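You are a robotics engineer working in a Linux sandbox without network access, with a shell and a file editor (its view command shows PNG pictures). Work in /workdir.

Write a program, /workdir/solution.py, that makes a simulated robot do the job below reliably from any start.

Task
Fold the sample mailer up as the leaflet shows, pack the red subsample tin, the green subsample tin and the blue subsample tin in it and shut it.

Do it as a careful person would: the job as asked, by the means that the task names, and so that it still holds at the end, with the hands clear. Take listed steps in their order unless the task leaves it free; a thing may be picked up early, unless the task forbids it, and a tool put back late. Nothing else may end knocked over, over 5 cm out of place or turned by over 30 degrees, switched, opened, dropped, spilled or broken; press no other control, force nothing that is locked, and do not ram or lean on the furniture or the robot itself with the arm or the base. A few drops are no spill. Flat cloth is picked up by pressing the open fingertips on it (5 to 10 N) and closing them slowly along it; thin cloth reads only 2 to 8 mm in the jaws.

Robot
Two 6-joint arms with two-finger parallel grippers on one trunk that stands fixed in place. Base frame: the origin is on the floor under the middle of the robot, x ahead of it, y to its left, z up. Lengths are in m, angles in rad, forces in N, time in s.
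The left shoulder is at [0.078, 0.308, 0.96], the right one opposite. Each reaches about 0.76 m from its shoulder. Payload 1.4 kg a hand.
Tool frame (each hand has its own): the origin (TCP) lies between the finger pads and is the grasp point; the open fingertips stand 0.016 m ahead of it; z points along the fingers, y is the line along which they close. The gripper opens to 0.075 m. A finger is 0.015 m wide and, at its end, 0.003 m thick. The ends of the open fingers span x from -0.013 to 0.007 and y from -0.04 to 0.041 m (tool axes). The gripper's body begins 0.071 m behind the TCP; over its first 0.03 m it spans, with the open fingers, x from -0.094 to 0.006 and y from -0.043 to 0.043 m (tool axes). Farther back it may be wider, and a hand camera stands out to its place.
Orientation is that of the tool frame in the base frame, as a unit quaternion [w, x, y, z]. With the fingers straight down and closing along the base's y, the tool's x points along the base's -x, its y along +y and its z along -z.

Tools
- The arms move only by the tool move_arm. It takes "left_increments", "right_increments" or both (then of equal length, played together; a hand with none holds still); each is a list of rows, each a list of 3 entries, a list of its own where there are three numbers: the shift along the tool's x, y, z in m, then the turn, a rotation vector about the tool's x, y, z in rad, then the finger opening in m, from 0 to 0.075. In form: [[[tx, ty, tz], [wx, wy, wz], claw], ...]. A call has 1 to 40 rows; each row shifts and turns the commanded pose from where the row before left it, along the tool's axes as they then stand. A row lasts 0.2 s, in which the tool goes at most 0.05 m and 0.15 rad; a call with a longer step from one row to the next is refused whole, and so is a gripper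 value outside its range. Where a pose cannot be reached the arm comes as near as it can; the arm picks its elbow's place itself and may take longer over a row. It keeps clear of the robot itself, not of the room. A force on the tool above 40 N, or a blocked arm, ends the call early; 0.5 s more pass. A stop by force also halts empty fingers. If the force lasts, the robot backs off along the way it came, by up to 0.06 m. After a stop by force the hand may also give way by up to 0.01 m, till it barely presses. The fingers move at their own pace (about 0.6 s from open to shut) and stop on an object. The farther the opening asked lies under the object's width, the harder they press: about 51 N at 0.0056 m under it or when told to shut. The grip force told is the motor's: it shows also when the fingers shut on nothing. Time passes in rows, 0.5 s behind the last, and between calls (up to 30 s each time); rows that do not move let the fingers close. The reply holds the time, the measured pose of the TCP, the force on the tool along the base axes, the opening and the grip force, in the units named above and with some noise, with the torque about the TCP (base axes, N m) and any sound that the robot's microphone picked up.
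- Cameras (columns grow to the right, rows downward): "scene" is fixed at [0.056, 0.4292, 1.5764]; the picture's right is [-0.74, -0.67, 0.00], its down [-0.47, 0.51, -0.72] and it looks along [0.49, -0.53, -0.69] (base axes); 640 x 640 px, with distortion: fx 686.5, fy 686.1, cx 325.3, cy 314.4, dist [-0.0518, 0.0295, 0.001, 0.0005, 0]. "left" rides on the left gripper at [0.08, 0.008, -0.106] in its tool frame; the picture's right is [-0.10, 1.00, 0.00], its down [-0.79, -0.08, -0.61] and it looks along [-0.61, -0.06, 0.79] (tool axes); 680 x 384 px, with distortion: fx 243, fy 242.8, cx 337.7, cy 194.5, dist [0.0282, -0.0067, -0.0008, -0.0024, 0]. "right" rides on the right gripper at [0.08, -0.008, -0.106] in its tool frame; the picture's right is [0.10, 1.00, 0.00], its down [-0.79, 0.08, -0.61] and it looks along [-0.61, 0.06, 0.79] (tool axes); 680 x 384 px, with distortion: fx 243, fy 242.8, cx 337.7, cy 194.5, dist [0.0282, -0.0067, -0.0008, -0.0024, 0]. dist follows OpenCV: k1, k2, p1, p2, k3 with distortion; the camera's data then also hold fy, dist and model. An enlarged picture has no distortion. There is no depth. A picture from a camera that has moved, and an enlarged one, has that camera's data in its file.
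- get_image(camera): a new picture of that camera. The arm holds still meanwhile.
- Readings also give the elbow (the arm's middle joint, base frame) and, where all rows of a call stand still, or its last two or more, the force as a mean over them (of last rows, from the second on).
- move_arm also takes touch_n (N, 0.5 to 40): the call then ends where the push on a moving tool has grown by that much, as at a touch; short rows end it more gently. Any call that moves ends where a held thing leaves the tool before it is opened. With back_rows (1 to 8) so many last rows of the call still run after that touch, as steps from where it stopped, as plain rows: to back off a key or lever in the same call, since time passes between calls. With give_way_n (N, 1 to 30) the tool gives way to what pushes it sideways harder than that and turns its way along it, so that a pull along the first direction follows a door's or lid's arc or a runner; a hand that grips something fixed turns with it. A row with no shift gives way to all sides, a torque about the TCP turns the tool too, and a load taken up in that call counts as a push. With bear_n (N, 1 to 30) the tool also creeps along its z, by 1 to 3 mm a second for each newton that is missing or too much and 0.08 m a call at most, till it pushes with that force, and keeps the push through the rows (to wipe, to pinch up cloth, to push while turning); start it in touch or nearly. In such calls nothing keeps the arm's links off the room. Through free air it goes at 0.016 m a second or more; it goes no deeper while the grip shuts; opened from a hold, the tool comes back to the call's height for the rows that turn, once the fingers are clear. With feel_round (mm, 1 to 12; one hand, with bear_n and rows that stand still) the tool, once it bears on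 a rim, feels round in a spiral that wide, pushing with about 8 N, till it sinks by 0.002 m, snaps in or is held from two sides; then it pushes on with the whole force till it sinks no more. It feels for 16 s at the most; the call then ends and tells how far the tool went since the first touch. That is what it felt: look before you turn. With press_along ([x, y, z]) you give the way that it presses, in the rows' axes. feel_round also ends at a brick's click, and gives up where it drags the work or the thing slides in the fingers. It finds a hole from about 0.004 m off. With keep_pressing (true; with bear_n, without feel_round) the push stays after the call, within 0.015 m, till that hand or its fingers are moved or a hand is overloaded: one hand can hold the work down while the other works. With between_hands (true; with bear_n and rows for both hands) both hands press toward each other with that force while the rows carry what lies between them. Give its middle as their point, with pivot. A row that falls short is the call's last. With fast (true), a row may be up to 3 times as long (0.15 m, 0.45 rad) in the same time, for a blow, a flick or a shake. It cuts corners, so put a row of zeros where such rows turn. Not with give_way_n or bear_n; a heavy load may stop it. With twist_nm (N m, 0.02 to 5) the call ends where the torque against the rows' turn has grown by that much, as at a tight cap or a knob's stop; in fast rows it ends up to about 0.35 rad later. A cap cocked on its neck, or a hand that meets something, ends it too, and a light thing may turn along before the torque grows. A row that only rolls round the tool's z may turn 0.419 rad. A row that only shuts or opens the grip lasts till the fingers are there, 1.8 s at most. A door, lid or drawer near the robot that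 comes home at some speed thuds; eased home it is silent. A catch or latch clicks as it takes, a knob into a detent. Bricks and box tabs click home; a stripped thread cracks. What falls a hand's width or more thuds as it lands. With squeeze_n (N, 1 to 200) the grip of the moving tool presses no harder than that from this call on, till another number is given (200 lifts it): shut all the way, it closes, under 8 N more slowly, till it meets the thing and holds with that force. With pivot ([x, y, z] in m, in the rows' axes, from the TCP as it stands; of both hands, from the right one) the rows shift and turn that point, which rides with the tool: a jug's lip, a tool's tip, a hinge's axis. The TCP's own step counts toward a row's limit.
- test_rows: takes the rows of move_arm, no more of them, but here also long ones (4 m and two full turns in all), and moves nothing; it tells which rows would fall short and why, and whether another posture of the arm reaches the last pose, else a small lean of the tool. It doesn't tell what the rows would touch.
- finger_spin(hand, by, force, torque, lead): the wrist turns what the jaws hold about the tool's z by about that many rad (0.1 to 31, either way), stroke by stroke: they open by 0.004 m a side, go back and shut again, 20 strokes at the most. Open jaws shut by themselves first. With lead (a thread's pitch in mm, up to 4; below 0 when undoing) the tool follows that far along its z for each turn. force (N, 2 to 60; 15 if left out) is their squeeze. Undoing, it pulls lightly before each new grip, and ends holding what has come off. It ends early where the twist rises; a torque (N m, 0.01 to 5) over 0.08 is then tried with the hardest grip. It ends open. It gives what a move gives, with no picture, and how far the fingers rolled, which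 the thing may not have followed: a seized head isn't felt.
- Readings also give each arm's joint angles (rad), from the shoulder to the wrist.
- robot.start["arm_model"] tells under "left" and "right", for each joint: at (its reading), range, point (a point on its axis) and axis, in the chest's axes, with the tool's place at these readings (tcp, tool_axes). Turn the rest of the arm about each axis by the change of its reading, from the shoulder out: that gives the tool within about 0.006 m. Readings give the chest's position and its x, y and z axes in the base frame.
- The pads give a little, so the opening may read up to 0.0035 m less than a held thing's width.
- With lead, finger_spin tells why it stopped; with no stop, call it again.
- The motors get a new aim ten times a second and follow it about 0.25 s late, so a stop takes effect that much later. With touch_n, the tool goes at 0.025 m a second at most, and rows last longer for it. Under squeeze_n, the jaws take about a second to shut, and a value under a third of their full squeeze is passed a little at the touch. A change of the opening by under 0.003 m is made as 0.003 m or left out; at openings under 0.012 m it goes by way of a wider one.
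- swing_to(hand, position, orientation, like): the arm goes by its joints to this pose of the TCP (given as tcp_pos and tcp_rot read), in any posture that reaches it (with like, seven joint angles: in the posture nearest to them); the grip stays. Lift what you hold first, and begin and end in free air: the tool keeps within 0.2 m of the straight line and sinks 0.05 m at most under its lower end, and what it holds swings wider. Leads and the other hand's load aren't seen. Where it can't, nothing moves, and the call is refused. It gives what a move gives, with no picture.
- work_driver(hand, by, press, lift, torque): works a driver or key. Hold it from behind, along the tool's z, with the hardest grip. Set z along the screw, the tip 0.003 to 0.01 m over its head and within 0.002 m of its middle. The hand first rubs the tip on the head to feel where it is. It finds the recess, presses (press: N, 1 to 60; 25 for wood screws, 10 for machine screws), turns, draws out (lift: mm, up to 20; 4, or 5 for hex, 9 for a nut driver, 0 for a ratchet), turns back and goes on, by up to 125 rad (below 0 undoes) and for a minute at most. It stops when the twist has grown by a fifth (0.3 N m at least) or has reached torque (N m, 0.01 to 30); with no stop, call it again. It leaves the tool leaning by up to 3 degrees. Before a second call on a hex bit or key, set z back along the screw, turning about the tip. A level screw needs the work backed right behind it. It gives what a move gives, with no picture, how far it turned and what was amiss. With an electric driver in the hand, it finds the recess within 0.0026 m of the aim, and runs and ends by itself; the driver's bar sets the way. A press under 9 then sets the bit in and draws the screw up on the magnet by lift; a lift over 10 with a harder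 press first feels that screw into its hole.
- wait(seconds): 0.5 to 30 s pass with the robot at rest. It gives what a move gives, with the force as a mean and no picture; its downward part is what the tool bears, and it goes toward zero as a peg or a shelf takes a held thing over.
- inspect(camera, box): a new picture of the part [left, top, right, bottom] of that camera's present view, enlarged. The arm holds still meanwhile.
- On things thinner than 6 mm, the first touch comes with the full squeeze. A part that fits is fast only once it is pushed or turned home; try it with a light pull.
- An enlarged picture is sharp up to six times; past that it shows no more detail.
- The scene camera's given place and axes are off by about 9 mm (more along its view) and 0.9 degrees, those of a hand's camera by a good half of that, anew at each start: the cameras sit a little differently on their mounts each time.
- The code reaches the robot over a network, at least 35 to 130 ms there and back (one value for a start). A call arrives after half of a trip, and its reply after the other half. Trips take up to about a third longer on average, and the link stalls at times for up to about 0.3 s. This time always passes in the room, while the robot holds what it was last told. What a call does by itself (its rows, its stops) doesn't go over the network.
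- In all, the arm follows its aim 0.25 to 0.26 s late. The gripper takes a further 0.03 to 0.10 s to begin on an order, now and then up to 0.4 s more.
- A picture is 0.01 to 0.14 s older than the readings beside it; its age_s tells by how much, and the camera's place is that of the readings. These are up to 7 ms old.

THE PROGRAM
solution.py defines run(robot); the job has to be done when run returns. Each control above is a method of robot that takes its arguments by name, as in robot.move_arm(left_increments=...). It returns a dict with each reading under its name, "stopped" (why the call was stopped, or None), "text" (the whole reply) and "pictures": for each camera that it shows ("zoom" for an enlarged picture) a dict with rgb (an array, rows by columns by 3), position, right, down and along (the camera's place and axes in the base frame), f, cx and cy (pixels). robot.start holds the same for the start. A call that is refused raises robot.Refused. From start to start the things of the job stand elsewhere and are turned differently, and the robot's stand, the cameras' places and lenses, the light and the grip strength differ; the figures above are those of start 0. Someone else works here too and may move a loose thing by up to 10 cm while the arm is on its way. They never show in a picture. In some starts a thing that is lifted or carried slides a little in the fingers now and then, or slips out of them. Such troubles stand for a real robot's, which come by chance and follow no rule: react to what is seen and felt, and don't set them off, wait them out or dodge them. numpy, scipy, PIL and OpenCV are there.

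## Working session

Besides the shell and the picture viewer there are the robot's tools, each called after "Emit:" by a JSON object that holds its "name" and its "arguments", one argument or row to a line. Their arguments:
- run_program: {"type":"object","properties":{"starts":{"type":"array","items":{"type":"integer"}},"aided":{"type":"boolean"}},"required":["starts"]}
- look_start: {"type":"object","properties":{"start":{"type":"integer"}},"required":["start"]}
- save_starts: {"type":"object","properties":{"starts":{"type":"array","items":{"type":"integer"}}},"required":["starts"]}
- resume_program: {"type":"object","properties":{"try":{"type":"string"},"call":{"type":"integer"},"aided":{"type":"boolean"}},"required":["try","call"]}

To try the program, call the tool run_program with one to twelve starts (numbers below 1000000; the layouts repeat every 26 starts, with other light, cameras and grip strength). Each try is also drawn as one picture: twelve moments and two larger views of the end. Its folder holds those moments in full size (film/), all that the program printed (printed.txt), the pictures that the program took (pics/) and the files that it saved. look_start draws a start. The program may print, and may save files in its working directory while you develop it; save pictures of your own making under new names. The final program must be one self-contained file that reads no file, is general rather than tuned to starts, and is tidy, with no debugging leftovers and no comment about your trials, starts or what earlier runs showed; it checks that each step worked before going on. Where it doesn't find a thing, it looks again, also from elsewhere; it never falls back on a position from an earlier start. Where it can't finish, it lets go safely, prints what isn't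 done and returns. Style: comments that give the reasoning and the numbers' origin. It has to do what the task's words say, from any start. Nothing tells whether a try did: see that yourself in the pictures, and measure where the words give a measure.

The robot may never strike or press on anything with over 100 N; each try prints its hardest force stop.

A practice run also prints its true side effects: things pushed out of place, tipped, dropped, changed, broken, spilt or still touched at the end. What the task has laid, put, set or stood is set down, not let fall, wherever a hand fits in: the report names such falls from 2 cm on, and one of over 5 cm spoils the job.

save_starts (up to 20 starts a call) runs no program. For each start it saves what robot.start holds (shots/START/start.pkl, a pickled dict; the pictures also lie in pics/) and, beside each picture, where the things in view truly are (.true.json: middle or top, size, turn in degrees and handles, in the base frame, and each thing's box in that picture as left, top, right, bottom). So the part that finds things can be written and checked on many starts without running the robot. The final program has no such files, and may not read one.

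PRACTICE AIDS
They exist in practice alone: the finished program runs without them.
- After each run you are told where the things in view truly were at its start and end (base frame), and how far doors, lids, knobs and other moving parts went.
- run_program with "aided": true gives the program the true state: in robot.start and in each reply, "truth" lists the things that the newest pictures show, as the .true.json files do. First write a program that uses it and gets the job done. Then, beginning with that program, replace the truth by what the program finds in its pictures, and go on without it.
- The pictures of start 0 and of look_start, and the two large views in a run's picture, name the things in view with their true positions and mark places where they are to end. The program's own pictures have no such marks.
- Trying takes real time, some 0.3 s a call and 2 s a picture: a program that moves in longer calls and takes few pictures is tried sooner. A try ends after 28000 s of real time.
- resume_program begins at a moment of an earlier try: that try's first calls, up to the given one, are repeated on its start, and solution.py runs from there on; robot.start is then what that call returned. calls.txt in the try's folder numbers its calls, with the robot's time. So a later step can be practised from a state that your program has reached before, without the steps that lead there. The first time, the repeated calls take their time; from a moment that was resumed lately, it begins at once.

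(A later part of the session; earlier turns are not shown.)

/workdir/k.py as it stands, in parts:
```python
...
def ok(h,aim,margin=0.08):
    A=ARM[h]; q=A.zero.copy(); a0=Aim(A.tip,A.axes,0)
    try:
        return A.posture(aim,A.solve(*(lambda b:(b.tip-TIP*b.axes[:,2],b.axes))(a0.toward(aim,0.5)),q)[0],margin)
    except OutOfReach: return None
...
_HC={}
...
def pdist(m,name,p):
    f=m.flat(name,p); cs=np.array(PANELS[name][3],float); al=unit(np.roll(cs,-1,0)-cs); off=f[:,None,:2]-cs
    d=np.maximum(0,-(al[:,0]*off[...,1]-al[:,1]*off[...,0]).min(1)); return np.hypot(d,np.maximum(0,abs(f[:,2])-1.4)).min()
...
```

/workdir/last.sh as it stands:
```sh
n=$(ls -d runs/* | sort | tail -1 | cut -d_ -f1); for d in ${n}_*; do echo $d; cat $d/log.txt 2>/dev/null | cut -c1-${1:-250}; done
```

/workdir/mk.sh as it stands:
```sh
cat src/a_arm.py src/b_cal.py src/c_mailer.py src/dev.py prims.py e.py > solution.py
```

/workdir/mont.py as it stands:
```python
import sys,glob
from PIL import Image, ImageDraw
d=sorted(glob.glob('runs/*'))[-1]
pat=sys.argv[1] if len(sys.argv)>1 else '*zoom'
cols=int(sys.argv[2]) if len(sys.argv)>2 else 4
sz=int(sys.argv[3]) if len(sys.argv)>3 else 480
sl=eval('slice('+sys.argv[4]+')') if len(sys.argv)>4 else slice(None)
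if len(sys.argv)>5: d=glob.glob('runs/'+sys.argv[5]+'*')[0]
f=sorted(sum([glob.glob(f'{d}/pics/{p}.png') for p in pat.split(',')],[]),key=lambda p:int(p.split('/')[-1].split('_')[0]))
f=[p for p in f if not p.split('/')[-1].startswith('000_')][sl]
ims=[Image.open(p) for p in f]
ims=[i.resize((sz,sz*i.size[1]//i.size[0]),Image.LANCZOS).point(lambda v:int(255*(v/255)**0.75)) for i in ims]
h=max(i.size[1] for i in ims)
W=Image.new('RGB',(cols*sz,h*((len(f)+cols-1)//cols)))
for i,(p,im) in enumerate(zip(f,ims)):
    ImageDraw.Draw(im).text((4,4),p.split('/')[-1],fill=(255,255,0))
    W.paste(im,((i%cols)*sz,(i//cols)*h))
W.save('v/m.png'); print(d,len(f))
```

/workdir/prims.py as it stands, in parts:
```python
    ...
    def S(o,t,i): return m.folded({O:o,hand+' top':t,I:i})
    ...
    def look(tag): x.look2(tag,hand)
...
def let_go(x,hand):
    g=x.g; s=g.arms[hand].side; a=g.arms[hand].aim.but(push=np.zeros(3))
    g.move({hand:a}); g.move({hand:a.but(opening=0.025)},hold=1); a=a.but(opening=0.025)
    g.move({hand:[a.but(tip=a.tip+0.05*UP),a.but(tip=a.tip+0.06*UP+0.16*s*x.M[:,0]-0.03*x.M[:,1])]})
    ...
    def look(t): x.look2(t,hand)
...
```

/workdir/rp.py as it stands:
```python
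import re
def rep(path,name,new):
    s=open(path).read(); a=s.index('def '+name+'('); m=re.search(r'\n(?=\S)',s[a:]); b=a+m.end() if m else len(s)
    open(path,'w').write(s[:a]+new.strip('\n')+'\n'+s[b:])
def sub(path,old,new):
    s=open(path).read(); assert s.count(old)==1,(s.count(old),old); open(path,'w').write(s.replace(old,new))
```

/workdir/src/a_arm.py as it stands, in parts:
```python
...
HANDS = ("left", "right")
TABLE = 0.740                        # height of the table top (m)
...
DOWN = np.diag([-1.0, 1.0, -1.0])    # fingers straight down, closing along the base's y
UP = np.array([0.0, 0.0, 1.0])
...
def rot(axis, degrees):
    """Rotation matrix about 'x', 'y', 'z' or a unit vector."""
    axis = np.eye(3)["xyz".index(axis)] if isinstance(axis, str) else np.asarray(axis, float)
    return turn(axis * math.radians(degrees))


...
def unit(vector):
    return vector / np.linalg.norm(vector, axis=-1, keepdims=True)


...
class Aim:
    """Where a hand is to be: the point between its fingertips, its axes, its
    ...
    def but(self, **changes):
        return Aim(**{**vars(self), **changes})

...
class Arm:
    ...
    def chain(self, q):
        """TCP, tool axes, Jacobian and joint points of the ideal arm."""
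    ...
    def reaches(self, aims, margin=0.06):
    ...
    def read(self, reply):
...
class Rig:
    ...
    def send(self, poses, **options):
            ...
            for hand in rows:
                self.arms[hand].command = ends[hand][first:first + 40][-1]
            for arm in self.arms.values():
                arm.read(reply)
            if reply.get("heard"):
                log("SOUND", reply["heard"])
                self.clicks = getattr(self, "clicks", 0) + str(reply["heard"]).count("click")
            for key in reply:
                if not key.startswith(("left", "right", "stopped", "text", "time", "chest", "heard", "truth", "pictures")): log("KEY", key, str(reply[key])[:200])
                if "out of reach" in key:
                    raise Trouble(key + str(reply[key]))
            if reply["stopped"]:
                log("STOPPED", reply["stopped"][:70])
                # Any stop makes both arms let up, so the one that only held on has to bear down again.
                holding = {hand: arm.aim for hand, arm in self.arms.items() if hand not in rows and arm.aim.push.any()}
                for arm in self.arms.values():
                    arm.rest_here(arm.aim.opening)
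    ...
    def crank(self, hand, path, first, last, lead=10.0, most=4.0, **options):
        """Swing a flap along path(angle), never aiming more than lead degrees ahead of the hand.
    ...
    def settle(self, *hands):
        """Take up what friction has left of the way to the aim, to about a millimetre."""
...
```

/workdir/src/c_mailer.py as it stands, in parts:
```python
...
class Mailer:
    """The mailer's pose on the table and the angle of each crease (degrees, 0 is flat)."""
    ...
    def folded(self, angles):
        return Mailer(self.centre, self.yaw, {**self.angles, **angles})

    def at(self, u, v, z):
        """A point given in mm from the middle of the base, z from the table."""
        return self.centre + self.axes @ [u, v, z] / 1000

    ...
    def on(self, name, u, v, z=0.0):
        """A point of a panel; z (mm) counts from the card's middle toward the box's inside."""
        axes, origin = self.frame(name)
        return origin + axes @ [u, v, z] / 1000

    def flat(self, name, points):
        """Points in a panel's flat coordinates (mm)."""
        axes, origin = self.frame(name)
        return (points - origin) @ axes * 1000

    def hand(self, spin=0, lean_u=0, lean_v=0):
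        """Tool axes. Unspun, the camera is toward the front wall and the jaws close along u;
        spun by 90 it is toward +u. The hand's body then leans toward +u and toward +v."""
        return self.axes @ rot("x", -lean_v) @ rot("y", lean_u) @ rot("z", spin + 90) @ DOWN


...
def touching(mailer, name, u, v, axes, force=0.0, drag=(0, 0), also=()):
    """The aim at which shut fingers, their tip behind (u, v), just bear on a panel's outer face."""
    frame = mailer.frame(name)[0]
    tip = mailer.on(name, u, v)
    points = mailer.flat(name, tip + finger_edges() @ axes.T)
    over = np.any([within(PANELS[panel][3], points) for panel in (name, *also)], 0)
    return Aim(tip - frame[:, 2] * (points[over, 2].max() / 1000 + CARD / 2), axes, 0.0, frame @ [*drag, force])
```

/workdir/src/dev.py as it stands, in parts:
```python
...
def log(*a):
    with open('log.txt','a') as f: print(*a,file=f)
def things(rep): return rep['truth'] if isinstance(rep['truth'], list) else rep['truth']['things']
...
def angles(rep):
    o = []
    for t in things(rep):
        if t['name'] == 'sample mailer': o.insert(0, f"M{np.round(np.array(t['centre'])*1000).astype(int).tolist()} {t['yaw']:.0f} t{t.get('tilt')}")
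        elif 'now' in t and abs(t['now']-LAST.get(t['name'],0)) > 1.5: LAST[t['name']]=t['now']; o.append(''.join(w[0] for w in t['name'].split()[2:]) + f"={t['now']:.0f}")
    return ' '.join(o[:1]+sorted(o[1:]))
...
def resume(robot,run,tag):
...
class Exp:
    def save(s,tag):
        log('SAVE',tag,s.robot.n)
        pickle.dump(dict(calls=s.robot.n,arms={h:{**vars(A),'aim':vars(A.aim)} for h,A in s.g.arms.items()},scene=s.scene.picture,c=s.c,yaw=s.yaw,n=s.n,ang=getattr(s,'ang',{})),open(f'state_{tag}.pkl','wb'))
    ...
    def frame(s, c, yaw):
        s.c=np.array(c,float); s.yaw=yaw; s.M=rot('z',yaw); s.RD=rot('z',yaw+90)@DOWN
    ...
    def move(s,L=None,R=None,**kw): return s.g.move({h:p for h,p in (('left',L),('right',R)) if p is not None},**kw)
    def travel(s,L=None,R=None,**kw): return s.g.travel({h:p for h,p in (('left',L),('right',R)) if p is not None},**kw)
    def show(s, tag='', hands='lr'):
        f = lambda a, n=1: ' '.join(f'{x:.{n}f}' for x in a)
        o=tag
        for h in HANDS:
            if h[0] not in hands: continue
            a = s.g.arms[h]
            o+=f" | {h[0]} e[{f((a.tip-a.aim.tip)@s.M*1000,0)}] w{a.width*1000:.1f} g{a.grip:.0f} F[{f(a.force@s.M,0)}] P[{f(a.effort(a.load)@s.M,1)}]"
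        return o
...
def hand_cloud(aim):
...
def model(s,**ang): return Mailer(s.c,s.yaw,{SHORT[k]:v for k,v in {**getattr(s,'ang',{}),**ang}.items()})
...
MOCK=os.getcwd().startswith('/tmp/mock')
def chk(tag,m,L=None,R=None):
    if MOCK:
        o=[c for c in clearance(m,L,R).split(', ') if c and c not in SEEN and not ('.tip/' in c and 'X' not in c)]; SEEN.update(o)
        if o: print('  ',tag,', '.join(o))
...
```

View /workdir/v/m.png

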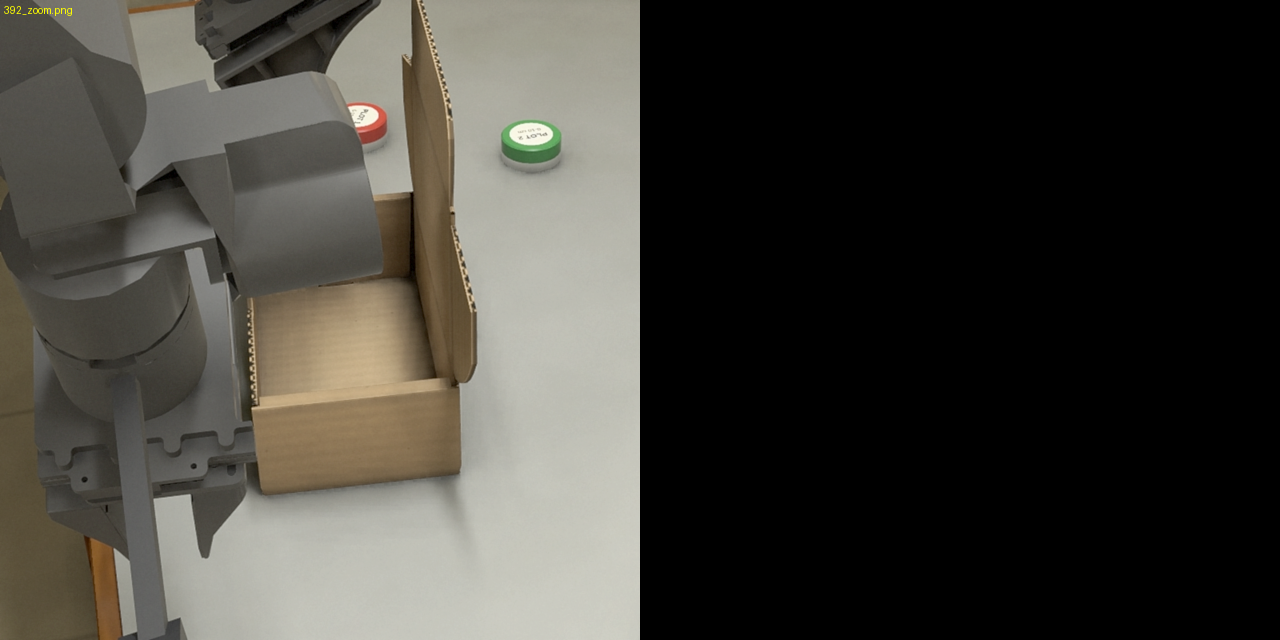

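```bash
cd /workdir; cat >> prims.py <<'EOF'
def tin(x,hand,at,u,v=-4):
    g=x.g; arm=g.arms[hand]; s=arm.side; m=x.model(); at=np.array([*at[:2],TABLE])
    d=at-arm.foot; az=math.degrees(math.atan2(d[1],d[0]))
    for lean in range(15,70,5):
        ax=rot('z',az)@rot('y',-lean)@DOWN
        G=lambda z,w:Aim(at+UP*z/1000+ax[:,2]*0.003,ax,w)
        if arm.reaches([G(50,0.07),G(9,0.07)],0.1): break
    log('lean',lean)
    home=lambda w,z=95:Aim(m.at(s*215,-30,z),m.hand(s*90,s*lean),w)
    a=arm.aim; g.move({hand:a.but(tip=m.at(s*200,-30,105))}); g.travel({hand:G(55,0.072)}); g.settle(hand); g.move({hand:G(9,0.072)},step=0.015); g.settle(hand)
    g.move({hand:G(9,0.046)},hold=1); g.move({hand:G(9,0)},hold=3,squeeze_n=30); log(x.show('grip',hand[0]))
    off=arm.tip-at; dz=off[2]*1000
    P=lambda z,w=0,vv=v:Aim(m.at(u,vv,z+dz)+m.hand(s*90,s*lean)[:,2]*0.003,m.hand(s*90,s*lean,-2),w)
    g.move({hand:[G(30,0),home(0,40),home(0,85),P(76,0,-12)]}); g.move({hand:P(60)}); g.settle(hand); g.move({hand:[P(12),P(3)]},step=0.012); x.look('down',hand[0]); chk('P',m,**{hand[0].upper():P(3,0.05)})
    g.move({hand:P(3,0.05)},hold=2,squeeze_n=200); g.move({hand:[P(30,0.05),P(76,0.05,-10)]}); r=x.look('up',hand[0],update=True)
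    g.move({hand:home(0.05)})
    if not MOCK: log([(np.round(m.flat('base',np.array(t['centre']))),t['tilt']) for t in things(r) if 'tin' in t['name']])
EOF
cat > e.py <<'EOF'
def run(robot):
    x=resume(robot,'081','n'); tin(x,'left',(0.609,0.157),0); tin(x,'left',(0.498,0.216),-49); tin(x,'right',(0.563,-0.313),49); x.look('tins',update=True); x.save('o')
EOF
sh mk.sh; python3 mock.py 15 v | cut -c1-150
```

```text
lean 20
KEY arm_model {'left': {'at': [0.38135, 0.37734, 0.0, 1.49051, 1.26816, 1.55893, 0.37053], 'range': [[-2.58309, 3.01942], [-1.53589, 2.05949], [0.0, 0
KEY arm_model {'left': {'at': [0.38135, 0.37734, 0.0, 1.49051, 1.26816, 1.55893, 0.37053], 'range': [[-2.58309, 3.01942], [-1.53589, 2.05949], [0.0, 0
KEY arm_model {'left': {'at': [0.38135, 0.37734, 0.0, 1.49051, 1.26816, 1.55893, 0.37053], 'range': [[-2.58309, 3.01942], [-1.53589, 2.05949], [0.0, 0
KEY arm_model {'left': {'at': [0.38135, 0.37734, 0.0, 1.49051, 1.26816, 1.55893, 0.37053], 'range': [[-2.58309, 3.01942], [-1.53589, 2.05949], [0.0, 0
KEY arm_model {'left': {'at': [0.38135, 0.37734, 0.0, 1.49051, 1.26816, 1.55893, 0.37053], 'range': [[-2.58309, 3.01942], [-1.53589, 2.05949], [0.0, 0
KEY arm_model {'left': {'at': [0.38135, 0.37734, 0.0, 1.49051, 1.26816, 1.55893, 0.37053], 'range': [[-2.58309, 3.01942], [-1.53589, 2.05949], [0.0, 0
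KEY arm_model {'left': {'at': [0.38135, 0.37734, 0.0, 1.49051, 1.26816, 1.55893, 0.37053], 'range': [[-2.58309, 3.01942], [-1.53589, 2.05949], [0.0, 0
KEY arm_model {'left': {'at': [0.38135, 0.37734, 0.0, 1.49051, 1.26816, 1.55893, 0.37053], 'range': [[-2.58309, 3.01942], [-1.53589, 2.05949], [0.0, 0
KEY arm_model {'left': {'at': [0.38135, 0.37734, 0.0, 1.49051, 1.26816, 1.55893, 0.37053], 'range': [[-2.58309, 3.01942], [-1.53589, 2.05949], [0.0, 0
grip | l e[-0 -2 -4] w0.0 g0 F[0 -0 0] P[0.0 0.0 0.0]
KEY arm_model {'left': {'at': [0.38135, 0.37734, 0.0, 1.49051, 1.26816, 1.55893, 0.37053], 'range': [[-2.58309, 3.01942], [-1.53589, 2.05949], [0.0, 0
KEY arm_model {'left': {'at': [0.38135, 0.37734, 0.0, 1.49051, 1.26816, 1.55893, 0.37053], 'range': [[-2.58309, 3.01942], [-1.53589, 2.05949], [0.0, 0
KEY arm_model {'left': {'at': [0.38135, 0.37734, 0.0, 1.49051, 1.26816, 1.55893, 0.37053], 'range': [[-2.58309, 3.01942], [-1.53589, 2.05949], [0.0, 0
KEY arm_model {'left': {'at': [0.38135, 0.37734, 0.0, 1.49051, 1.26816, 1.55893, 0.37053], 'range': [[-2.58309, 3.01942], [-1.53589, 2.05949], [0.0, 0
KEY arm_model {'left': {'at': [0.38135, 0.37734, 0.0, 1.49051, 1.26816, 1.55893, 0.37053], 'range': [[-2.58309, 3.01942], [-1.53589, 2.05949], [0.0, 0
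down | l e[-1 -1 -4] w0.0 g0 F[0 -0 0] P[0.0 0.0 0.0] | M[427, -42, 741] -97 t0
   P L.tip/base X2, L.fing/front X1, L.body/front X7, L.body/back 5, L.body/lid 5, L.wrist/lid 1, L.wrist/tuck 1
KEY arm_model {'left': {'at': [0.38135, 0.37734, 0.0, 1.49051, 1.26816, 1.55893, 0.37053], 'range': [[-2.58309, 3.01942], [-1.53589, 2.05949], [0.0, 0
KEY arm_model {'left': {'at': [0.38135, 0.37734, 0.0, 1.49051, 1.26816, 1.55893, 0.37053], 'range': [[-2.58309, 3.01942], [-1.53589, 2.05949], [0.0, 0
up | l e[1 0 3] w50.0 g0 F[0 -0 0] P[0.0 0.0 0.0] | M[427, -42, 741] -97 t0
KEY arm_model {'left': {'at': [0.38135, 0.37734, 0.0, 1.49051, 1.26816, 1.55893, 0.37053], 'range': [[-2.58309, 3.01942], [-1.53589, 2.05949], [0.0, 0
lean 15
KEY arm_model {'left': {'at': [0.38135, 0.37734, 0.0, 1.49051, 1.26816, 1.55893, 0.37053], 'range': [[-2.58309, 3.01942], [-1.53589, 2.05949], [0.0, 0
KEY arm_model {'left': {'at': [0.38135, 0.37734, 0.0, 1.49051, 1.26816, 1.55893, 0.37053], 'range': [[-2.58309, 3.01942], [-1.53589, 2.05949], [0.0, 0
KEY arm_model {'left': {'at': [0.38135, 0.37734, 0.0, 1.49051, 1.26816, 1.55893, 0.37053], 'range': [[-2.58309, 3.01942], [-1.53589, 2.05949], [0.0, 0
KEY arm_model {'left': {'at': [0.38135, 0.37734, 0.0, 1.49051, 1.26816, 1.55893, 0.37053], 'range': [[-2.58309, 3.01942], [-1.53589, 2.05949], [0.0, 0
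KEY arm_model {'left': {'at': [0.38135, 0.37734, 0.0, 1.49051, 1.26816, 1.55893, 0.37053], 'range': [[-2.58309, 3.01942], [-1.53589, 2.05949], [0.0, 0
KEY arm_model {'left': {'at': [0.38135, 0.37734, 0.0, 1.49051, 1.26816, 1.55893, 0.37053], 'range': [[-2.58309, 3.01942], [-1.53589, 2.05949], [0.0, 0
KEY arm_model {'left': {'at': [0.38135, 0.37734, 0.0, 1.49051, 1.26816, 1.55893, 0.37053], 'range': [[-2.58309, 3.01942], [-1.53589, 2.05949], [0.0, 0
KEY arm_model {'left': {'at': [0.38135, 0.37734, 0.0, 1.49051, 1.26816, 1.55893, 0.37053], 'range': [[-2.58309, 3.01942], [-1.53589, 2.05949], [0.0, 0
KEY arm_model {'left': {'at': [0.38135, 0.37734, 0.0, 1.49051, 1.26816, 1.55893, 0.37053], 'range': [[-2.58309, 3.01942], [-1.53589, 2.05949], [0.0, 0
grip | l e[-0 -1 -1] w0.0 g0 F[0 -0 0] P[0.0 0.0 0.0]
KEY arm_model {'left': {'at': [0.38135, 0.37734, 0.0, 1.49051, 1.26816, 1.55893, 0.37053], 'range': [[-2.58309, 3.01942], [-1.53589, 2.05949], [0.0, 0
KEY arm_model {'left': {'at': [0.38135, 0.37734, 0.0, 1.49051, 1.26816, 1.55893, 0.37053], 'range': [[-2.58309, 3.01942], [-1.53589, 2.05949], [0.0, 0
KEY arm_model {'left': {'at': [0.38135, 0.37734, 0.0, 1.49051, 1.26816, 1.55893, 0.37053], 'range': [[-2.58309, 3.01942], [-1.53589, 2.05949], [0.0, 0
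KEY arm_model {'left': {'at': [0.38135, 0.37734, 0.0, 1.49051, 1.26816, 1.55893, 0.37053], 'range': [[-2.58309, 3.01942], [-1.53589, 2.05949], [0.0, 0
KEY arm_model {'left': {'at': [0.38135, 0.37734, 0.0, 1.49051, 1.26816, 1.55893, 0.37053], 'range': [[-2.58309, 3.01942], [-1.53589, 2.05949], [0.0, 0
down | l e[-1 -1 -3] w0.0 g0 F[0 -0 0] P[0.0 0.0 0.0] | M[427, -42, 741] -97 t0
KEY arm_model {'left': {'at': [0.38135, 0.37734, 0.0, 1.49051, 1.26816, 1.55893, 0.37053], 'range': [[-2.58309, 3.01942], [-1.53589, 2.05949], [0.0, 0
KEY arm_model {'left': {'at': [0.38135, 0.37734, 0.0, 1.49051, 1.26816, 1.55893, 0.37053], 'range': [[-2.58309, 3.01942], [-1.53589, 2.05949], [0.0, 0
up | l e[1 0 3] w50.0 g0 F[0 -0 0] P[0.0 0.0 0.0] | M[427, -42, 741] -97 t0
KEY arm_model {'left': {'at': [0.38135, 0.37734, 0.0, 1.49051, 1.26816, 1.55893, 0.37053], 'range': [[-2.58309, 3.01942], [-1.53589, 2.05949], [0.0, 0
lean 15
KEY arm_model {'left': {'at': [0.38135, 0.37734, 0.0, 1.49051, 1.26816, 1.55893, 0.37053], 'range': [[-2.58309, 3.01942], [-1.53589, 2.05949], [0.0, 0
KEY arm_model {'left': {'at': [0.38135, 0.37734, 0.0, 1.49051, 1.26816, 1.55893, 0.37053], 'range': [[-2.58309, 3.01942], [-1.53589, 2.05949], [0.0, 0
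KEY arm_model {'left': {'at': [0.38135, 0.37734, 0.0, 1.49051, 1.26816, 1.55893, 0.37053], 'range': [[-2.58309, 3.01942], [-1.53589, 2.05949], [0.0, 0
KEY arm_model {'left': {'at': [0.38135, 0.37734, 0.0, 1.49051, 1.26816, 1.55893, 0.37053], 'range': [[-2.58309, 3.01942], [-1.53589, 2.05949], [0.0, 0
KEY arm_model {'left': {'at': [0.38135, 0.37734, 0.0, 1.49051, 1.26816, 1.55893, 0.37053], 'range': [[-2.58309, 3.01942], [-1.53589, 2.05949], [0.0, 0
KEY arm_model {'left': {'at': [0.38135, 0.37734, 0.0, 1.49051, 1.26816, 1.55893, 0.37053], 'range': [[-2.58309, 3.01942], [-1.53589, 2.05949], [0.0, 0
KEY arm_model {'left': {'at': [0.38135, 0.37734, 0.0, 1.49051, 1.26816, 1.55893, 0.37053], 'range': [[-2.58309, 3.01942], [-1.53589, 2.05949], [0.0, 0
KEY arm_model {'left': {'at': [0.38135, 0.37734, 0.0, 1.49051, 1.26816, 1.55893, 0.37053], 'range': [[-2.58309, 3.01942], [-1.53589, 2.05949], [0.0, 0
KEY arm_model {'left': {'at': [0.38135, 0.37734, 0.0, 1.49051, 1.26816, 1.55893, 0.37053], 'range': [[-2.58309, 3.01942], [-1.53589, 2.05949], [0.0, 0
grip | r e[0 -1 -3] w0.0 g0 F[0 -0 1] P[0.0 0.0 0.0]
KEY arm_model {'left': {'at': [0.38135, 0.37734, 0.0, 1.49051, 1.26816, 1.55893, 0.37053], 'range': [[-2.58309, 3.01942], [-1.53589, 2.05949], [0.0, 0
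KEY arm_model {'left': {'at': [0.38135, 0.37734, 0.0, 1.49051, 1.26816, 1.55893, 0.37053], 'range': [[-2.58309, 3.01942], [-1.53589, 2.05949], [0.0, 0
KEY arm_model {'left': {'at': [0.38135, 0.37734, 0.0, 1.49051, 1.26816, 1.55893, 0.37053], 'range': [[-2.58309, 3.01942], [-1.53589, 2.05949], [0.0, 0
KEY arm_model {'left': {'at': [0.38135, 0.37734, 0.0, 1.49051, 1.26816, 1.55893, 0.37053], 'range': [[-2.58309, 3.01942], [-1.53589, 2.05949], [0.0, 0
KEY arm_model {'left': {'at': [0.38135, 0.37734, 0.0, 1.49051, 1.26816, 1.55893, 0.37053], 'range': [[-2.58309, 3.01942], [-1.53589, 2.05949], [0.0, 0
down | r e[0 -0 -2] w0.0 g0 F[0 -0 1] P[0.0 0.0 0.0] | M[427, -42, 741] -97 t0
   P R.tip/base X1, R.fing/front X1, R.body/front X7, R.body/back 5, R.body/lid 5, R.wrist/lid 1, R.wrist/tuck 1
KEY arm_model {'left': {'at': [0.38135, 0.37734, 0.0, 1.49051, 1.26816, 1.55893, 0.37053], 'range': [[-2.58309, 3.01942], [-1.53589, 2.05949], [0.0, 0
KEY arm_model {'left': {'at': [0.38135, 0.37734, 0.0, 1.49051, 1.26816, 1.55893, 0.37053], 'range': [[-2.58309, 3.01942], [-1.53589, 2.05949], [0.0, 0
up | r e[-1 0 2] w50.0 g0 F[0 -0 1] P[0.0 0.0 0.0] | M[427, -42, 741] -97 t0
KEY arm_model {'left': {'at': [0.38135, 0.37734, 0.0, 1.49051, 1.26816, 1.55893, 0.37053], 'range': [[-2.58309, 3.01942], [-1.53589, 2.05949], [0.0, 0
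tins | l e[0 -0 0] w50.0 g0 F[0 -0 0] P[0.0 0.0 0.0] | r e[-0 0 -0] w50.0 g0 F[0 -0 1] P[0.0 0.0 0.0] | M[427, -42, 741] -97 t0
SAVE o 396
15 ok 51 75
```

```bash
cd /workdir; python3 - <<'EOF'
from rp import *
sub('src/a_arm.py','"truth", "pictures"))','"truth", "pictures", "arm_model"))')
sub('prims.py','def tin(x,hand,at,u,v=-4)','def tin(x,hand,at,u,v=-1)')
EOF
sh mk.sh; python3 mock.py 15 | cut -c1-150
```

```text
   P L.tip/base X2, L.fing/front 1, L.body/front X4, L.body/back 2, L.body/lid 2, L.wrist/lid X1, L.wrist/tuck X0
   P R.tip/base X1, R.fing/front 1, R.body/front X4, R.body/back 2, R.body/lid 2, R.wrist/lid X1, R.wrist/tuck X0
15 ok 51 75
```

Emit:
{"name": "resume_program", "arguments": {
  "try": "081_start15",
  "call": 338,
  "aided": true
}}

```text
start 15: the program ran to its end; ended at 551 s after 58 calls; force stops 0; side effects: none; picture: runs/082_start15/film.png
truly, at the start (base frame, m): sample mailer middle [0.427, -0.042, 0.741], turned -97.0 degrees; subsample tin middle [0.498, 0.216, 0.749], turned -120.0 degrees; sample mailer inside top [0.431, -0.042, 0.743], turned -97.0 degrees; subsample tin middle [0.609, 0.157, 0.749], turned -179.0 degrees; subsample tin middle [0.563, -0.313, 0.749], turned -100.0 degrees; sample mailer left front ear middle [0.361, 0.079, 0.741], turned to -0.0 degrees (shut 90.0, open 0.0); sample mailer left inner wall middle [0.448, 0.144, 0.741], turned to -0.0 degrees (shut 90.0, open 0.0); sample mailer left wall top middle [0.445, 0.112, 0.741], turned to -0.0 degrees (shut 90.0, open 0.0); sample mailer left outer wall middle [0.441, 0.08, 0.741], turned to -0.0 degrees (shut 90.0, open 0.0); sample mailer right front ear middle [0.336, -0.144, 0.741], turned to -0.0 degrees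 (shut 90.0, open 0.0); sample mailer front wall middle [0.347, -0.032, 0.741], turned to 0.0 degrees (shut 90.0, open 0.0); sample mailer right outer wall middle [0.413, -0.163, 0.741], turned to -0.0 degrees (shut 90.0, open 0.0); sample mailer left back ear middle [0.518, 0.061, 0.741], turned to 0.0 degrees (shut 90.0, open 0.0); sample mailer right wall top middle [0.409, -0.195, 0.741], turned to -0.0 degrees (shut 90.0, open 0.0); sample mailer right inner wall middle [0.406, -0.227, 0.741], turned to -0.0 degrees (shut 90.0, open 0.0); sample mailer right back ear middle [0.493, -0.162, 0.741], turned to 0.0 degrees (shut 90.0, open 0.0)
truly, at the end (base frame, m): sample mailer middle [0.446, -0.04, 0.741], turned -97.0 degrees; subsample tin middle [0.469, -0.002, 0.752], turned 157.0 degrees; subsample tin middle [0.463, -0.055, 0.752], turned 100.0 degrees; subsample tin middle [0.447, -0.101, 0.752], turned -12.0 degrees; sample mailer left wall top middle [0.458, 0.049, 0.8], turned to 81.8 degrees (shut 90.0, open 0.0); sample mailer left lid wing middle [0.513, 0.055, 0.85], turned to 0.3 degrees (shut 90.0, open 0.0); sample mailer right wall top middle [0.435, -0.13, 0.8], turned to 83.8 degrees (shut 90.0, open 0.0); sample mailer left front ear middle [0.429, 0.053, 0.769], turned to 89.4 degrees (shut 90.0, open 0.0); sample mailer left outer wall middle [0.459, 0.052, 0.771], turned to 89.6 degrees (shut 90.0, open 0.0); sample mailer right lid wing middle [0.488, -0.15, 0.85], turned to -3.6 degrees (shut 90.0, open 0.0); sample mailer left inner wall middle [0.458, 0.045, 0.772], turned to 97.4 degrees (shut 90.0, open 0.0); sample mailer right outer wall middle [0.434, -0.133, 0.771], turned to 89.5 degrees (shut 90.0, open 0.0); sample mailer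 right inner wall middle [0.435, -0.126, 0.772], turned to 95.5 degrees (shut 90.0, open 0.0); sample mailer left back ear middle [0.487, 0.045, 0.769], turned to 89.4 degrees (shut 90.0, open 0.0); sample mailer front wall middle [0.395, -0.034, 0.77], turned to 90.1 degrees (shut 90.0, open 0.0); sample mailer lid middle [0.5, -0.048, 0.849], turned to -1.2 degrees (shut 90.0, open 0.0)
truly, parts that move: sample mailer left front ear turns from 90 (shut) to 0 (open) degrees: -0 at the start, -0 to 90 on the way, 89.4 at the end; sample mailer left inner wall turns from 90 (shut) to 0 (open) degrees: -0 at the start, -0 to 111.1 on the way, 97.4 at the end; sample mailer left wall top turns from 90 (shut) to 0 (open) degrees: -0 at the start, -0 to 89.8 on the way, 81.8 at the end; sample mailer left outer wall turns from 90 (shut) to 0 (open) degrees: -0 at the start, -0 to 90.4 on the way, 89.6 at the end; sample mailer right front ear turns from 90 (shut) to 0 (open) degrees: -0 at the start, -0 to -0 on the way, -0 at the end; sample mailer front wall turns from 90 (shut) to 0 (open) degrees: 0 at the start, 0 to 91.1 on the way, 90.1 at the end; sample mailer right outer wall turns from 90 (shut) to 0 (open) degrees: -0 at the start, -0 to 89.5 on the way, 89.5 at the end; sample mailer left back ear turns from 90 (shut) to 0 (open) degrees: 0 at the start, 0 to 90 on the way, 89.4 at the end
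```

```bash
cd /workdir; sh last.sh; python3 mont.py '*zoom' 4 400
```

```text
runs/082_start15
lean 20
grip | l e[-0 -5 -3] w40.8 g26 F[1 6 1] P[0.0 0.0 0.0]
KEY the left forearm leant on something, up to 6 N 
down | l e[13 18 24] w40.8 g26 F[-1 -1 5] P[0.0 0.0 0.0] | M[440, -45, 745] -97 t4 bw=89 fw=90 lbe=89 lfe=89 liw=97 low=90 lwt=82 riw=96 row=90 rwt=84
KEY the left forearm leant on something, up to 9 N 
KEY the left forearm leant on something, up to 5 N 
up | l e[3 2 5] w49.8 g0 F[-1 -1 -1] P[0.0 0.0 0.0] | M[441, -44, 741] -98 t0
[(array([-263.,   29.,    8.]), 0), (array([16., 21., 11.]), 0), (array([255., 154.,   8.]), 0)]
lean 15
grip | l e[-0 0 2] w40.8 g27 F[-0 -1 -0] P[0.0 0.0 0.0]
KEY the left forearm leant on something, up to 7 N 
down | l e[12 19 22] w40.7 g26 F[-1 -1 5] P[0.0 0.0 0.0] | M[442, -45, 743] -98 t2
KEY the left forearm leant on something, up to 7 N 
KEY the left forearm leant on something, up to 7 N 
up | l e[3 0 7] w49.7 g0 F[-0 -1 -2] P[0.0 0.0 0.0] | M[443, -45, 741] -99 t0
[(array([-40.,  20.,  11.]), 0), (array([14., 20., 11.]), 0), (array([251., 156.,   8.]), 0)]
lean 15
grip | r e[4 -2 -0] w40.7 g32 F[0 -1 -0] P[0.0 0.0 0.0]
KEY the right forearm leant on something, up to 8 N 
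down | r e[-15 20 23] w40.7 g32 F[2 -2 7] P[0.0 0.0 0.0] | M[445, -40, 742] -98 t1 l=-3 rlw=-4
KEY the right forearm leant on something, up to 8 N 
KEY the right forearm leant on something, up to 6 N 
up | r e[-1 4 4] w50.7 g0 F[2 -0 -2] P[0.0 0.0 0.0] | M[446, -40, 741] -97 t0 l=-1
[(array([-46.,  19.,  11.]), 0), (array([ 7., 21., 11.]), 0), (array([55., 12., 11.]), 0)]
tins | l e[-3 -6 -2] w49.7 g0 F[1 4 -1] P[0.0 0.0 0.0] | r e[3 -6 3] w50.7 g0 F[-2 4 -0] P[0.0 0.0 0.0] | M[446, -40, 741] -97 t0
   bw~89
SAVE o 396
runs/082_start15 8
```

View /workdir/v/m.png

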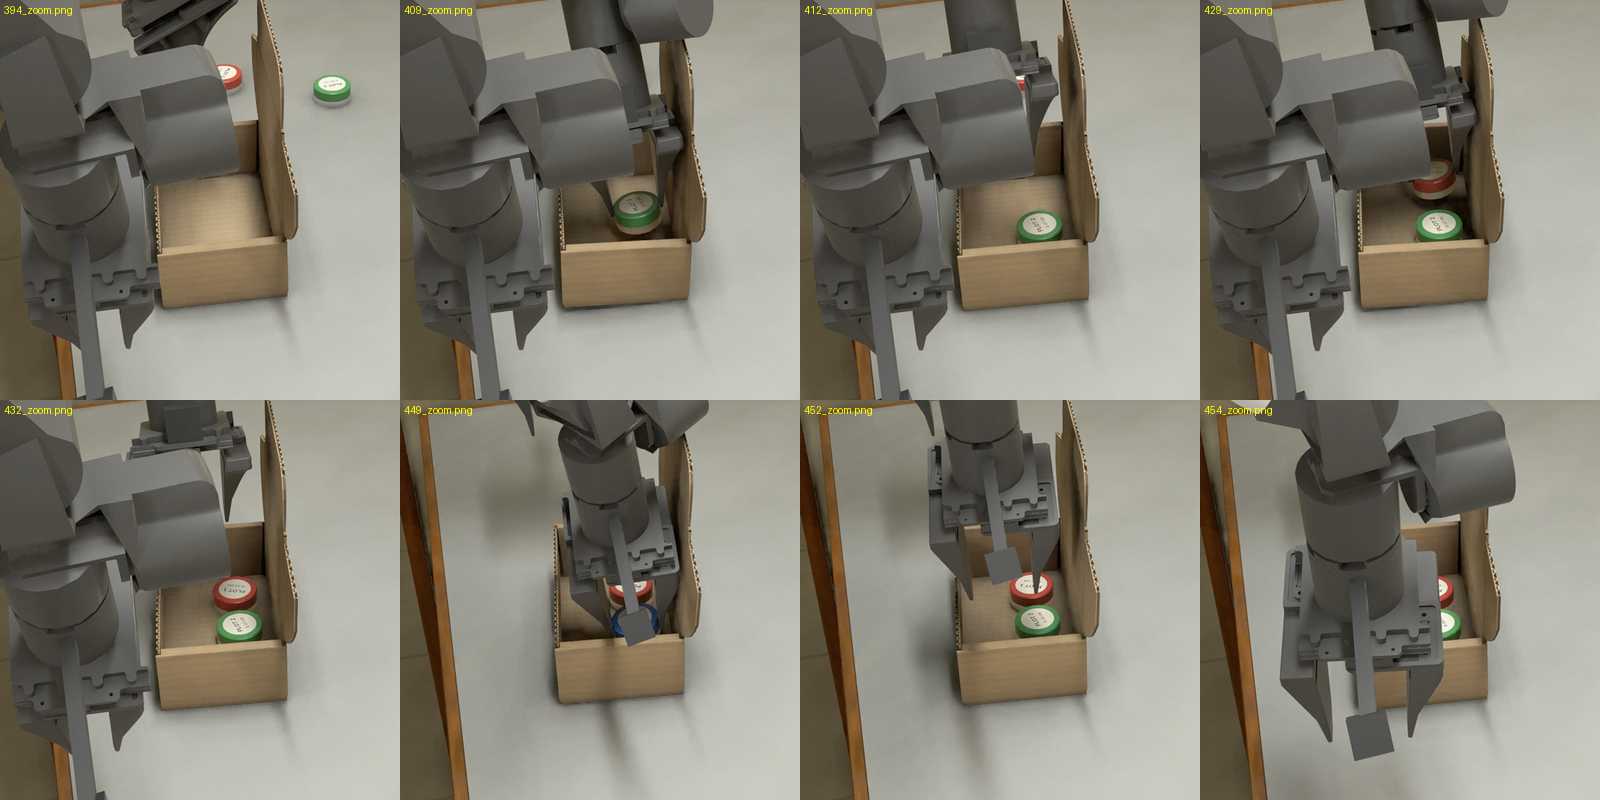

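```bash
cd /workdir; cat > s1.py <<'EOF'
exec(open('k.py').read())
A=ARM['right']; a=Aim([0.44,-0.3,0.75],DOWN,0); q=ok('right',a); tcp,ax,J,P=A.chain(q)
print(np.round((P-a.tip)*1000)); print(np.round(J[3:].T,2))
EOF
python3 s1.py; python3 - <<'EOF'
from PIL import Image
a=Image.open('/workdir/runs/082_start15/pics/454_zoom.png'); print(a.size)
import glob; print(glob.glob('/workdir/runs/082_start15/film/*'))
EOF
```

```text
[[-380.   -0.  169.]
 [-360.   -0.  210.]
 [-170.   -0.  394.]
 [  44.   -0.  261.]
 [  85.   -0.  188.]
 [  46.   -0.  152.]]
[[ 0.    0.    1.  ]
 [-0.    1.    0.  ]
 [-0.    1.    0.  ]
 [-0.    1.    0.  ]
 [-1.   -0.   -0.02]
 [ 0.02 -0.   -1.  ]]
(640, 640)
['/workdir/runs/082_start15/film/05_500s.png', '/workdir/runs/082_start15/film/03_474s.png', '/workdir/runs/082_start15/film/09_529s.png', '/workdir/runs/082_start15/film/00_449s.png', '/workdir/runs/082_start15/film/08_529s.png', '/workdir/runs/082_start15/film/06_500s.png', '/workdir/runs/082_start15/film/01_449s.png', '/workdir/runs/082_start15/film/07_529s.png', '/workdir/runs/082_start15/film/10_551s.png', '/workdir/runs/082_start15/film/04_474s.png', '/workdir/runs/082_start15/film/11_551s.png', '/workdir/runs/082_start15/film/02_474s.png']
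```

```bash
cd /workdir; cat >> k.py <<'EOF'
def cyl(a,b,r,n=14):
    d=unit(b-a); e=unit(np.cross(d,[0.3,0.5,0.8])); f=np.cross(d,e); t=np.linspace(0,6.283,n,endpoint=False)
    ring=r*(np.outer(np.cos(t),e)+np.outer(np.sin(t),f))
    return np.concatenate([a+k*(b-a)+ring for k in np.linspace(0,1,2+int(np.linalg.norm(b-a)/0.015))])
def links(h,q):
    tcp,ax,J,P=ARM[h].chain(q); A=J[3:].T; c=P[4]+A[4]*((P[5]-P[4])@A[4])
    return np.concatenate([cyl(c+0.036*A[4],c-0.076*A[4],0.032),cyl(P[3]-0.036*A[3],P[3]+0.036*A[3],0.032),cyl(c,c+ax[:,2]*0.09,0.031),cyl(P[3],P[3]+0.6*(P[2]-P[3]),0.035)])
def cloud2(h,aim,q):
    k=('2',round(aim.opening,3))
    if k not in _HC:
        c=hand_cloud(Aim([0,0,0],np.eye(3),k[1])); _HC[k]=(np.concatenate([c['tip'],c['fing']]),np.concatenate([c['body'][::2],c['cam'][::2]]))
    f,b=[aim.tip+p@aim.axes.T for p in _HC[k]]
    return f,np.r_[b,links(h,q)]
BOX=dict(front=90,back=90,**{h+' '+k:v for h in HANDS for k,v in {'front ear':90,'back ear':90,'outer':90,'top':83,'inner':97}.items()})
EOF
cat > s1.py <<'EOF'
exec(open('k.py').read())
m=Mailer([0.43,-0.04,0.74],-97,BOX)
names=['front','back','lid','tuck']+[h+' '+k for h in HANDS for k in ('top','inner','wing')]
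for h,u in (('left',-48),('left',0),('right',48),('right',0)):
  s=ARM[h].side; R=[]
  for spin in (0,15,30,45,60,75,90):
    for lam in (10,20,30,40):
      for tau in (0,-6):
        for v in (-12,-4,4,12,20):
            ax=rot(m.axes[:,0],-tau)@m.hand(s*spin)@rot('y',-lam)
            a=Aim(m.at(u,v,9.5),ax,0.048); q=ok(h,a)
            if q is None: continue
            f,b=cloud2(h,a,q); p=np.r_[f,b]
            g=min((pdist(m,n,p),n) for n in names)
            # neighbours
            if u:
                c=(f-m.at(0,v,0))@m.axes*1000; lowp=c[c[:,2]<24]; g=min(g,(np.hypot(lowp[:,0],lowp[:,1]).min()-21,'tin'))
            R.append((round(g[0],1),g[1],spin,lam,tau,v))
  print(h,u,sorted(R,reverse=True)[:9])
  print('   tau0',sorted([r for r in R if r[4]==0],reverse=True)[:6])
EOF
python3 s1.py | sed 's/np.float64//g'
```

```text
left -48 [((2.5), 'front', 90, 10, 0, -4), ((0.2), 'front', 90, 30, 0, -4), ((0.2), 'front', 90, 20, 0, -4), ((0.2), 'back', 90, 30, 0, 4), ((0.0), 'tuck', 90, 20, 0, 4), ((0.0), 'tuck', 90, 10, 0, 4), ((0.0), 'lid', 90, 20, -6, 12), ((0.0), 'lid', 90, 10, -6, 12), ((0.0), 'lid', 75, 20, -6, 12)]
   tau0 [((2.5), 'front', 90, 10, 0, -4), ((0.2), 'front', 90, 30, 0, -4), ((0.2), 'front', 90, 20, 0, -4), ((0.2), 'back', 90, 30, 0, 4), ((0.0), 'tuck', 90, 20, 0, 4), ((0.0), 'tuck', 90, 10, 0, 4)]
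left 0 [((4.4), 'lid', 0, 40, -6, 20), ((4.1), 'front', 0, 40, 0, 4), ((3.0), 'front', 0, 30, -6, -4), ((2.9), 'front', 0, 30, 0, -12), ((2.5), 'front', 90, 10, 0, -4), ((2.4), 'lid', 0, 30, -6, 4), ((1.7), 'lid', 0, 20, -6, -12), ((1.6), 'front', 0, 40, -6, 12), ((1.4), 'lid', 0, 40, 0, 12)]
   tau0 [((4.1), 'front', 0, 40, 0, 4), ((2.9), 'front', 0, 30, 0, -12), ((2.5), 'front', 90, 10, 0, -4), ((1.4), 'lid', 0, 40, 0, 12), ((0.2), 'lid', 0, 30, 0, -4), ((0.2), 'front', 90, 40, 0, -4)]
right 48 [((0.2), 'front', 90, 30, 0, -4), ((0.0), 'tuck', 90, 30, 0, 4), ((0.0), 'tuck', 90, 20, 0, 4), ((0.0), 'tuck', 90, 20, 0, -4), ((0.0), 'tuck', 90, 10, 0, 4), ((0.0), 'tuck', 90, 10, 0, -4), ((0.0), 'right inner', 90, 40, 0, 4), ((0.0), 'right inner', 90, 40, 0, -4), ((0.0), 'lid', 90, 20, -6, 12)]
   tau0 [((0.2), 'front', 90, 30, 0, -4), ((0.0), 'tuck', 90, 30, 0, 4), ((0.0), 'tuck', 90, 20, 0, 4), ((0.0), 'tuck', 90, 20, 0, -4), ((0.0), 'tuck', 90, 10, 0, 4), ((0.0), 'tuck', 90, 10, 0, -4)]
right 0 [((4.4), 'lid', 0, 40, -6, 20), ((4.1), 'front', 0, 40, 0, 4), ((3.0), 'front', 0, 30, -6, -4), ((2.9), 'front', 0, 30, 0, -12), ((2.4), 'lid', 0, 30, -6, 4), ((1.7), 'lid', 0, 20, -6, -12), ((1.6), 'front', 0, 40, -6, 12), ((1.4), 'lid', 0, 40, 0, 12), ((0.2), 'lid', 0, 30, 0, -4)]
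   tau0 [((4.1), 'front', 0, 40, 0, 4), ((2.9), 'front', 0, 30, 0, -12), ((1.4), 'lid', 0, 40, 0, 12), ((0.2), 'lid', 0, 30, 0, -4), ((0.0), 'tuck', 90, 40, 0, 4), ((0.0), 'tuck', 90, 40, 0, -4)]
```

```bash
cd /workdir; cat > s1.py <<'EOF'
exec(open('k.py').read())
for c,yaw in (([0.44,-0.04,0.74],-97),([0.41,-0.02,0.74],-90)):
 m=Mailer(c,yaw,BOX)
 for h,u in (('left',-48),('left',0),('right',48),('right',0)):
  s=ARM[h].side; o=[]
  for spin,lam,tau in ((90,15,-2),(90,8,0),(90,0,0),(90,-8,0),(90,8,-5),(80,8,0),(100,8,0)):
            ax=rot(m.axes[:,0],-tau)@m.hand(s*spin)@rot('y',-lam)
            a=Aim(m.at(u,0,10),ax,0.047); q=ok(h,a)
            if q is None: o.append('  --  '); continue
            f,b=cloud2(h,a,q); p=(np.r_[f,b]-m.at(0,0,0))@m.axes*1000
            hi=p[(p[:,2]>100)&(p[:,2]<211)&(abs(p[:,0])<80)]; lo=p[(p[:,2]<60)]
            o.append(f'{hi[:,1].max():3.0f}/{lo[:,1].min():3.0f}')
  print(h,u,o)
EOF
python3 s1.py
```

```text
left -48 [' 42/-52', ' 49/-43', ' 49/-41', ' 48/-51', ' 35/-55', ' 56/-45', ' 46/-44']
left 0 [' 42/-52', ' 49/-43', '  --  ', '  --  ', ' 35/-55', ' 56/-45', ' 46/-44']
right 48 [' 74/-52', ' 80/-43', ' 79/-41', ' 78/-50', ' 62/-55', ' 84/-45', ' 77/-44']
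right 0 [' 71/-52', ' 78/-43', ' 77/-41', ' 47/-51', ' 61/-55', ' 81/-45', ' 75/-44']
left -48 [' 43/-52', ' 49/-43', ' 49/-41', ' 49/-50', ' 35/-55', ' 56/-45', ' 46/-44']
left 0 [' 43/-52', ' 49/-43', ' 49/-41', ' 48/-50', ' 35/-55', ' 56/-45', ' 46/-44']
right 48 [' 75/-52', ' 82/-43', ' 80/-41', ' 79/-50', ' 65/-55', ' 85/-45', ' 78/-44']
right 0 [' 72/-52', ' 79/-43', ' 78/-41', ' 47/-50', ' 62/-55', ' 83/-45', ' 76/-44']
```

```bash
cd /workdir; python3 - <<'EOF'
from rp import *
sub('k.py',"c=P[4]+A[4]*((P[5]-P[4])@A[4])","c=P[4]+A[4]*((P[5]-P[4])@A[4]); A[4]=unit(c-P[4])")
open('prims.py','a').write('''def lid_back(x,hand,top=56):
    g=x.g; s=g.arms[hand].side; other=HANDS[s<0]; m=x.model()
    def L(t,F=3,gap=0):
        a=m.folded({'lid':-t}); p=touching(a,'lid',s*45,109.4+75,m.hand(s*90,s*20,np.interp(t,(0,55),(-38,-20))),0); n=a.frame('lid')[0][:,2]
        p=Aim(a.on('lid',s*45,109.4+75,1.4+2.5+gap),p.axes,0,-F*n); chk(t,a,**{hand[0].upper():p,other[0].upper():g.arms[other].aim}); return p
    t0=-m.angles['lid']; p=L(t0,0,8); out=L(t0,0,40); out=out.but(tip=out.tip+0.04*s*m.axes[:,0])
    g.travel({hand:out}); g.move({hand:p}); g.crank(hand,L,t0,top,lead=18,most=2); x.look('back',hand[0])
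    g.move({hand:[L(35,0),L(10,0),out]}); x.look('rest',hand[0],update=True)
    if MOCK: x.ang['l']=-22
''')
rep('prims.py','tin','''def tin(x,hand,at,u,v=0):
    g=x.g; arm=g.arms[hand]; s=arm.side; m=x.model(); at=np.array([*at[:2],TABLE])
    def pick(at):
        d=at-arm.foot; az=math.degrees(math.atan2(d[1],d[0]))
        for lean in range(6,70,4):
            ax=rot('z',az)@rot('y',-lean)@DOWN
            G=lambda z,w:Aim(at+UP*z/1000+ax[:,2]*0.003,ax,w)
            if arm.reaches([G(50,0.07),G(9,0.07)],0.1): break
        log('lean',lean)
        g.travel({hand:G(45,0.072)}); g.settle(hand); g.move({hand:G(10,0.072)},step=0.015); g.settle(hand)
        g.move({hand:G(10,0.046)},hold=1); g.move({hand:G(10,0)},hold=3,squeeze_n=30); log(x.show('grip',hand[0]))
        return lean,G,(arm.tip[2]-TABLE)*1000
    a=arm.aim; g.move({hand:a.but(tip=m.at(s*200,-30,105))})
    lean,G,dz=pick(at)
    if lean>12:
        spot=m.at(s*215,-20,0); S=lambda z,w:Aim(spot+UP*(z+dz)/1000+m.hand(s*20)@rot('y',-lean)[:,2]*0.003*[1,1,0],m.hand(s*20)@rot('y',-lean),w)
        g.move({hand:[G(22,0),S(14,0)]}); g.move({hand:S(1,0)},step=0.005); g.move({hand:S(1,0.06)},hold=2,squeeze_n=200); g.move({hand:S(35,0.07)})
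        lean,G,dz=pick(spot)
    ax=m.hand(s*90,s*6)
    home=lambda w,z=95:Aim(m.at(s*190,-25,z),ax,w)
    P=lambda z,w=0,vv=v:Aim(m.at(u,vv,z+dz),ax,w)
    g.move({hand:[G(25,0),home(0,25),home(0,85),P(74,0,-10)]}); g.move({hand:P(45,0,-4)}); g.settle(hand); g.move({hand:[P(12),P(4)]},step=0.012); x.look('down',hand[0]); chk('P',m,**{hand[0].upper():P(3,0.047)})
    g.move({hand:P(4,0.047)},hold=2,squeeze_n=200); g.move({hand:[P(30,0.047),P(74,0.047,-10)]}); r=x.look('up',hand[0],update=True)
    g.move({hand:home(0.05)})
    if not MOCK: log([(np.round(x.model().flat('base',np.array(t['centre']))).tolist(),t['tilt']) for t in things(r) if 'tin' in t['name']])
''')
EOF
cat > e.py <<'EOF'
def run(robot):
    x=resume(robot,'081','m'); lid_back(x,'left'); let_go(x,'right'); x.look('free',update=True); x.save('n')
    tin(x,'left',(0.609,0.157),0); tin(x,'left',(0.498,0.216),-47); tin(x,'right',(0.563,-0.313),47); x.look('tins',update=True); x.save('o')
EOF
sh mk.sh; python3 mock.py 15 | cut -c1-150
```

```text
   -0.4 R.tip/front X5, R.fing/front 1, R.fing/right inner 5, LR body 9
   -0.4 LR wrist 10
   -0.4 L.body/tuck 4, LR body 8
   3.6 LR body 10
   5.6 LR body 11
   9.6 LR body 12
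   13.6 LR body 13
   15.6 LR body 14
   17.6 LR body 15
   19.6 LR body 17
   21.6 LR body 19
   23.6 LR body 21
   25.6 LR body 24
   P L.body/lid 3
   P L.fing/front 6, L.body/front 4, L.body/back 4, L.body/lid 2
   P R.fing/front 5, R.body/front 2, R.body/back 2, R.body/lid 1
15 ok 71 102
```

```bash
cd /workdir; python3 - <<'EOF'
from rp import *
sub('prims.py',"p=touching(a,'lid',s*45,109.4+75,m.hand(s*90,s*20,np.interp(t,(0,55),(-38,-20))),0); n=","ax=m.hand(s*90,s*32,np.interp(t,(0,55),(-38,-20))); n=")
sub('prims.py',"p=Aim(a.on('lid',s*45,109.4+75,1.4+2.5+gap),p.axes,0,-F*n)","p=Aim(a.on('lid',s*52,109.4+75,1.4+2.5+gap),ax,0,-F*n)")
EOF
sh mk.sh; python3 mock.py 15 | cut -c1-150
```

```text
   -0.4 R.tip/front X5, R.fing/front 1, R.fing/right inner 5
   -0.4 L.tip/lid X0
   P L.body/lid 3
   P L.fing/front 6, L.body/front 4, L.body/back 4, L.body/lid 2
   P R.fing/front 5, R.body/front 2, R.body/back 2, R.body/lid 1
15 ok 71 102
```

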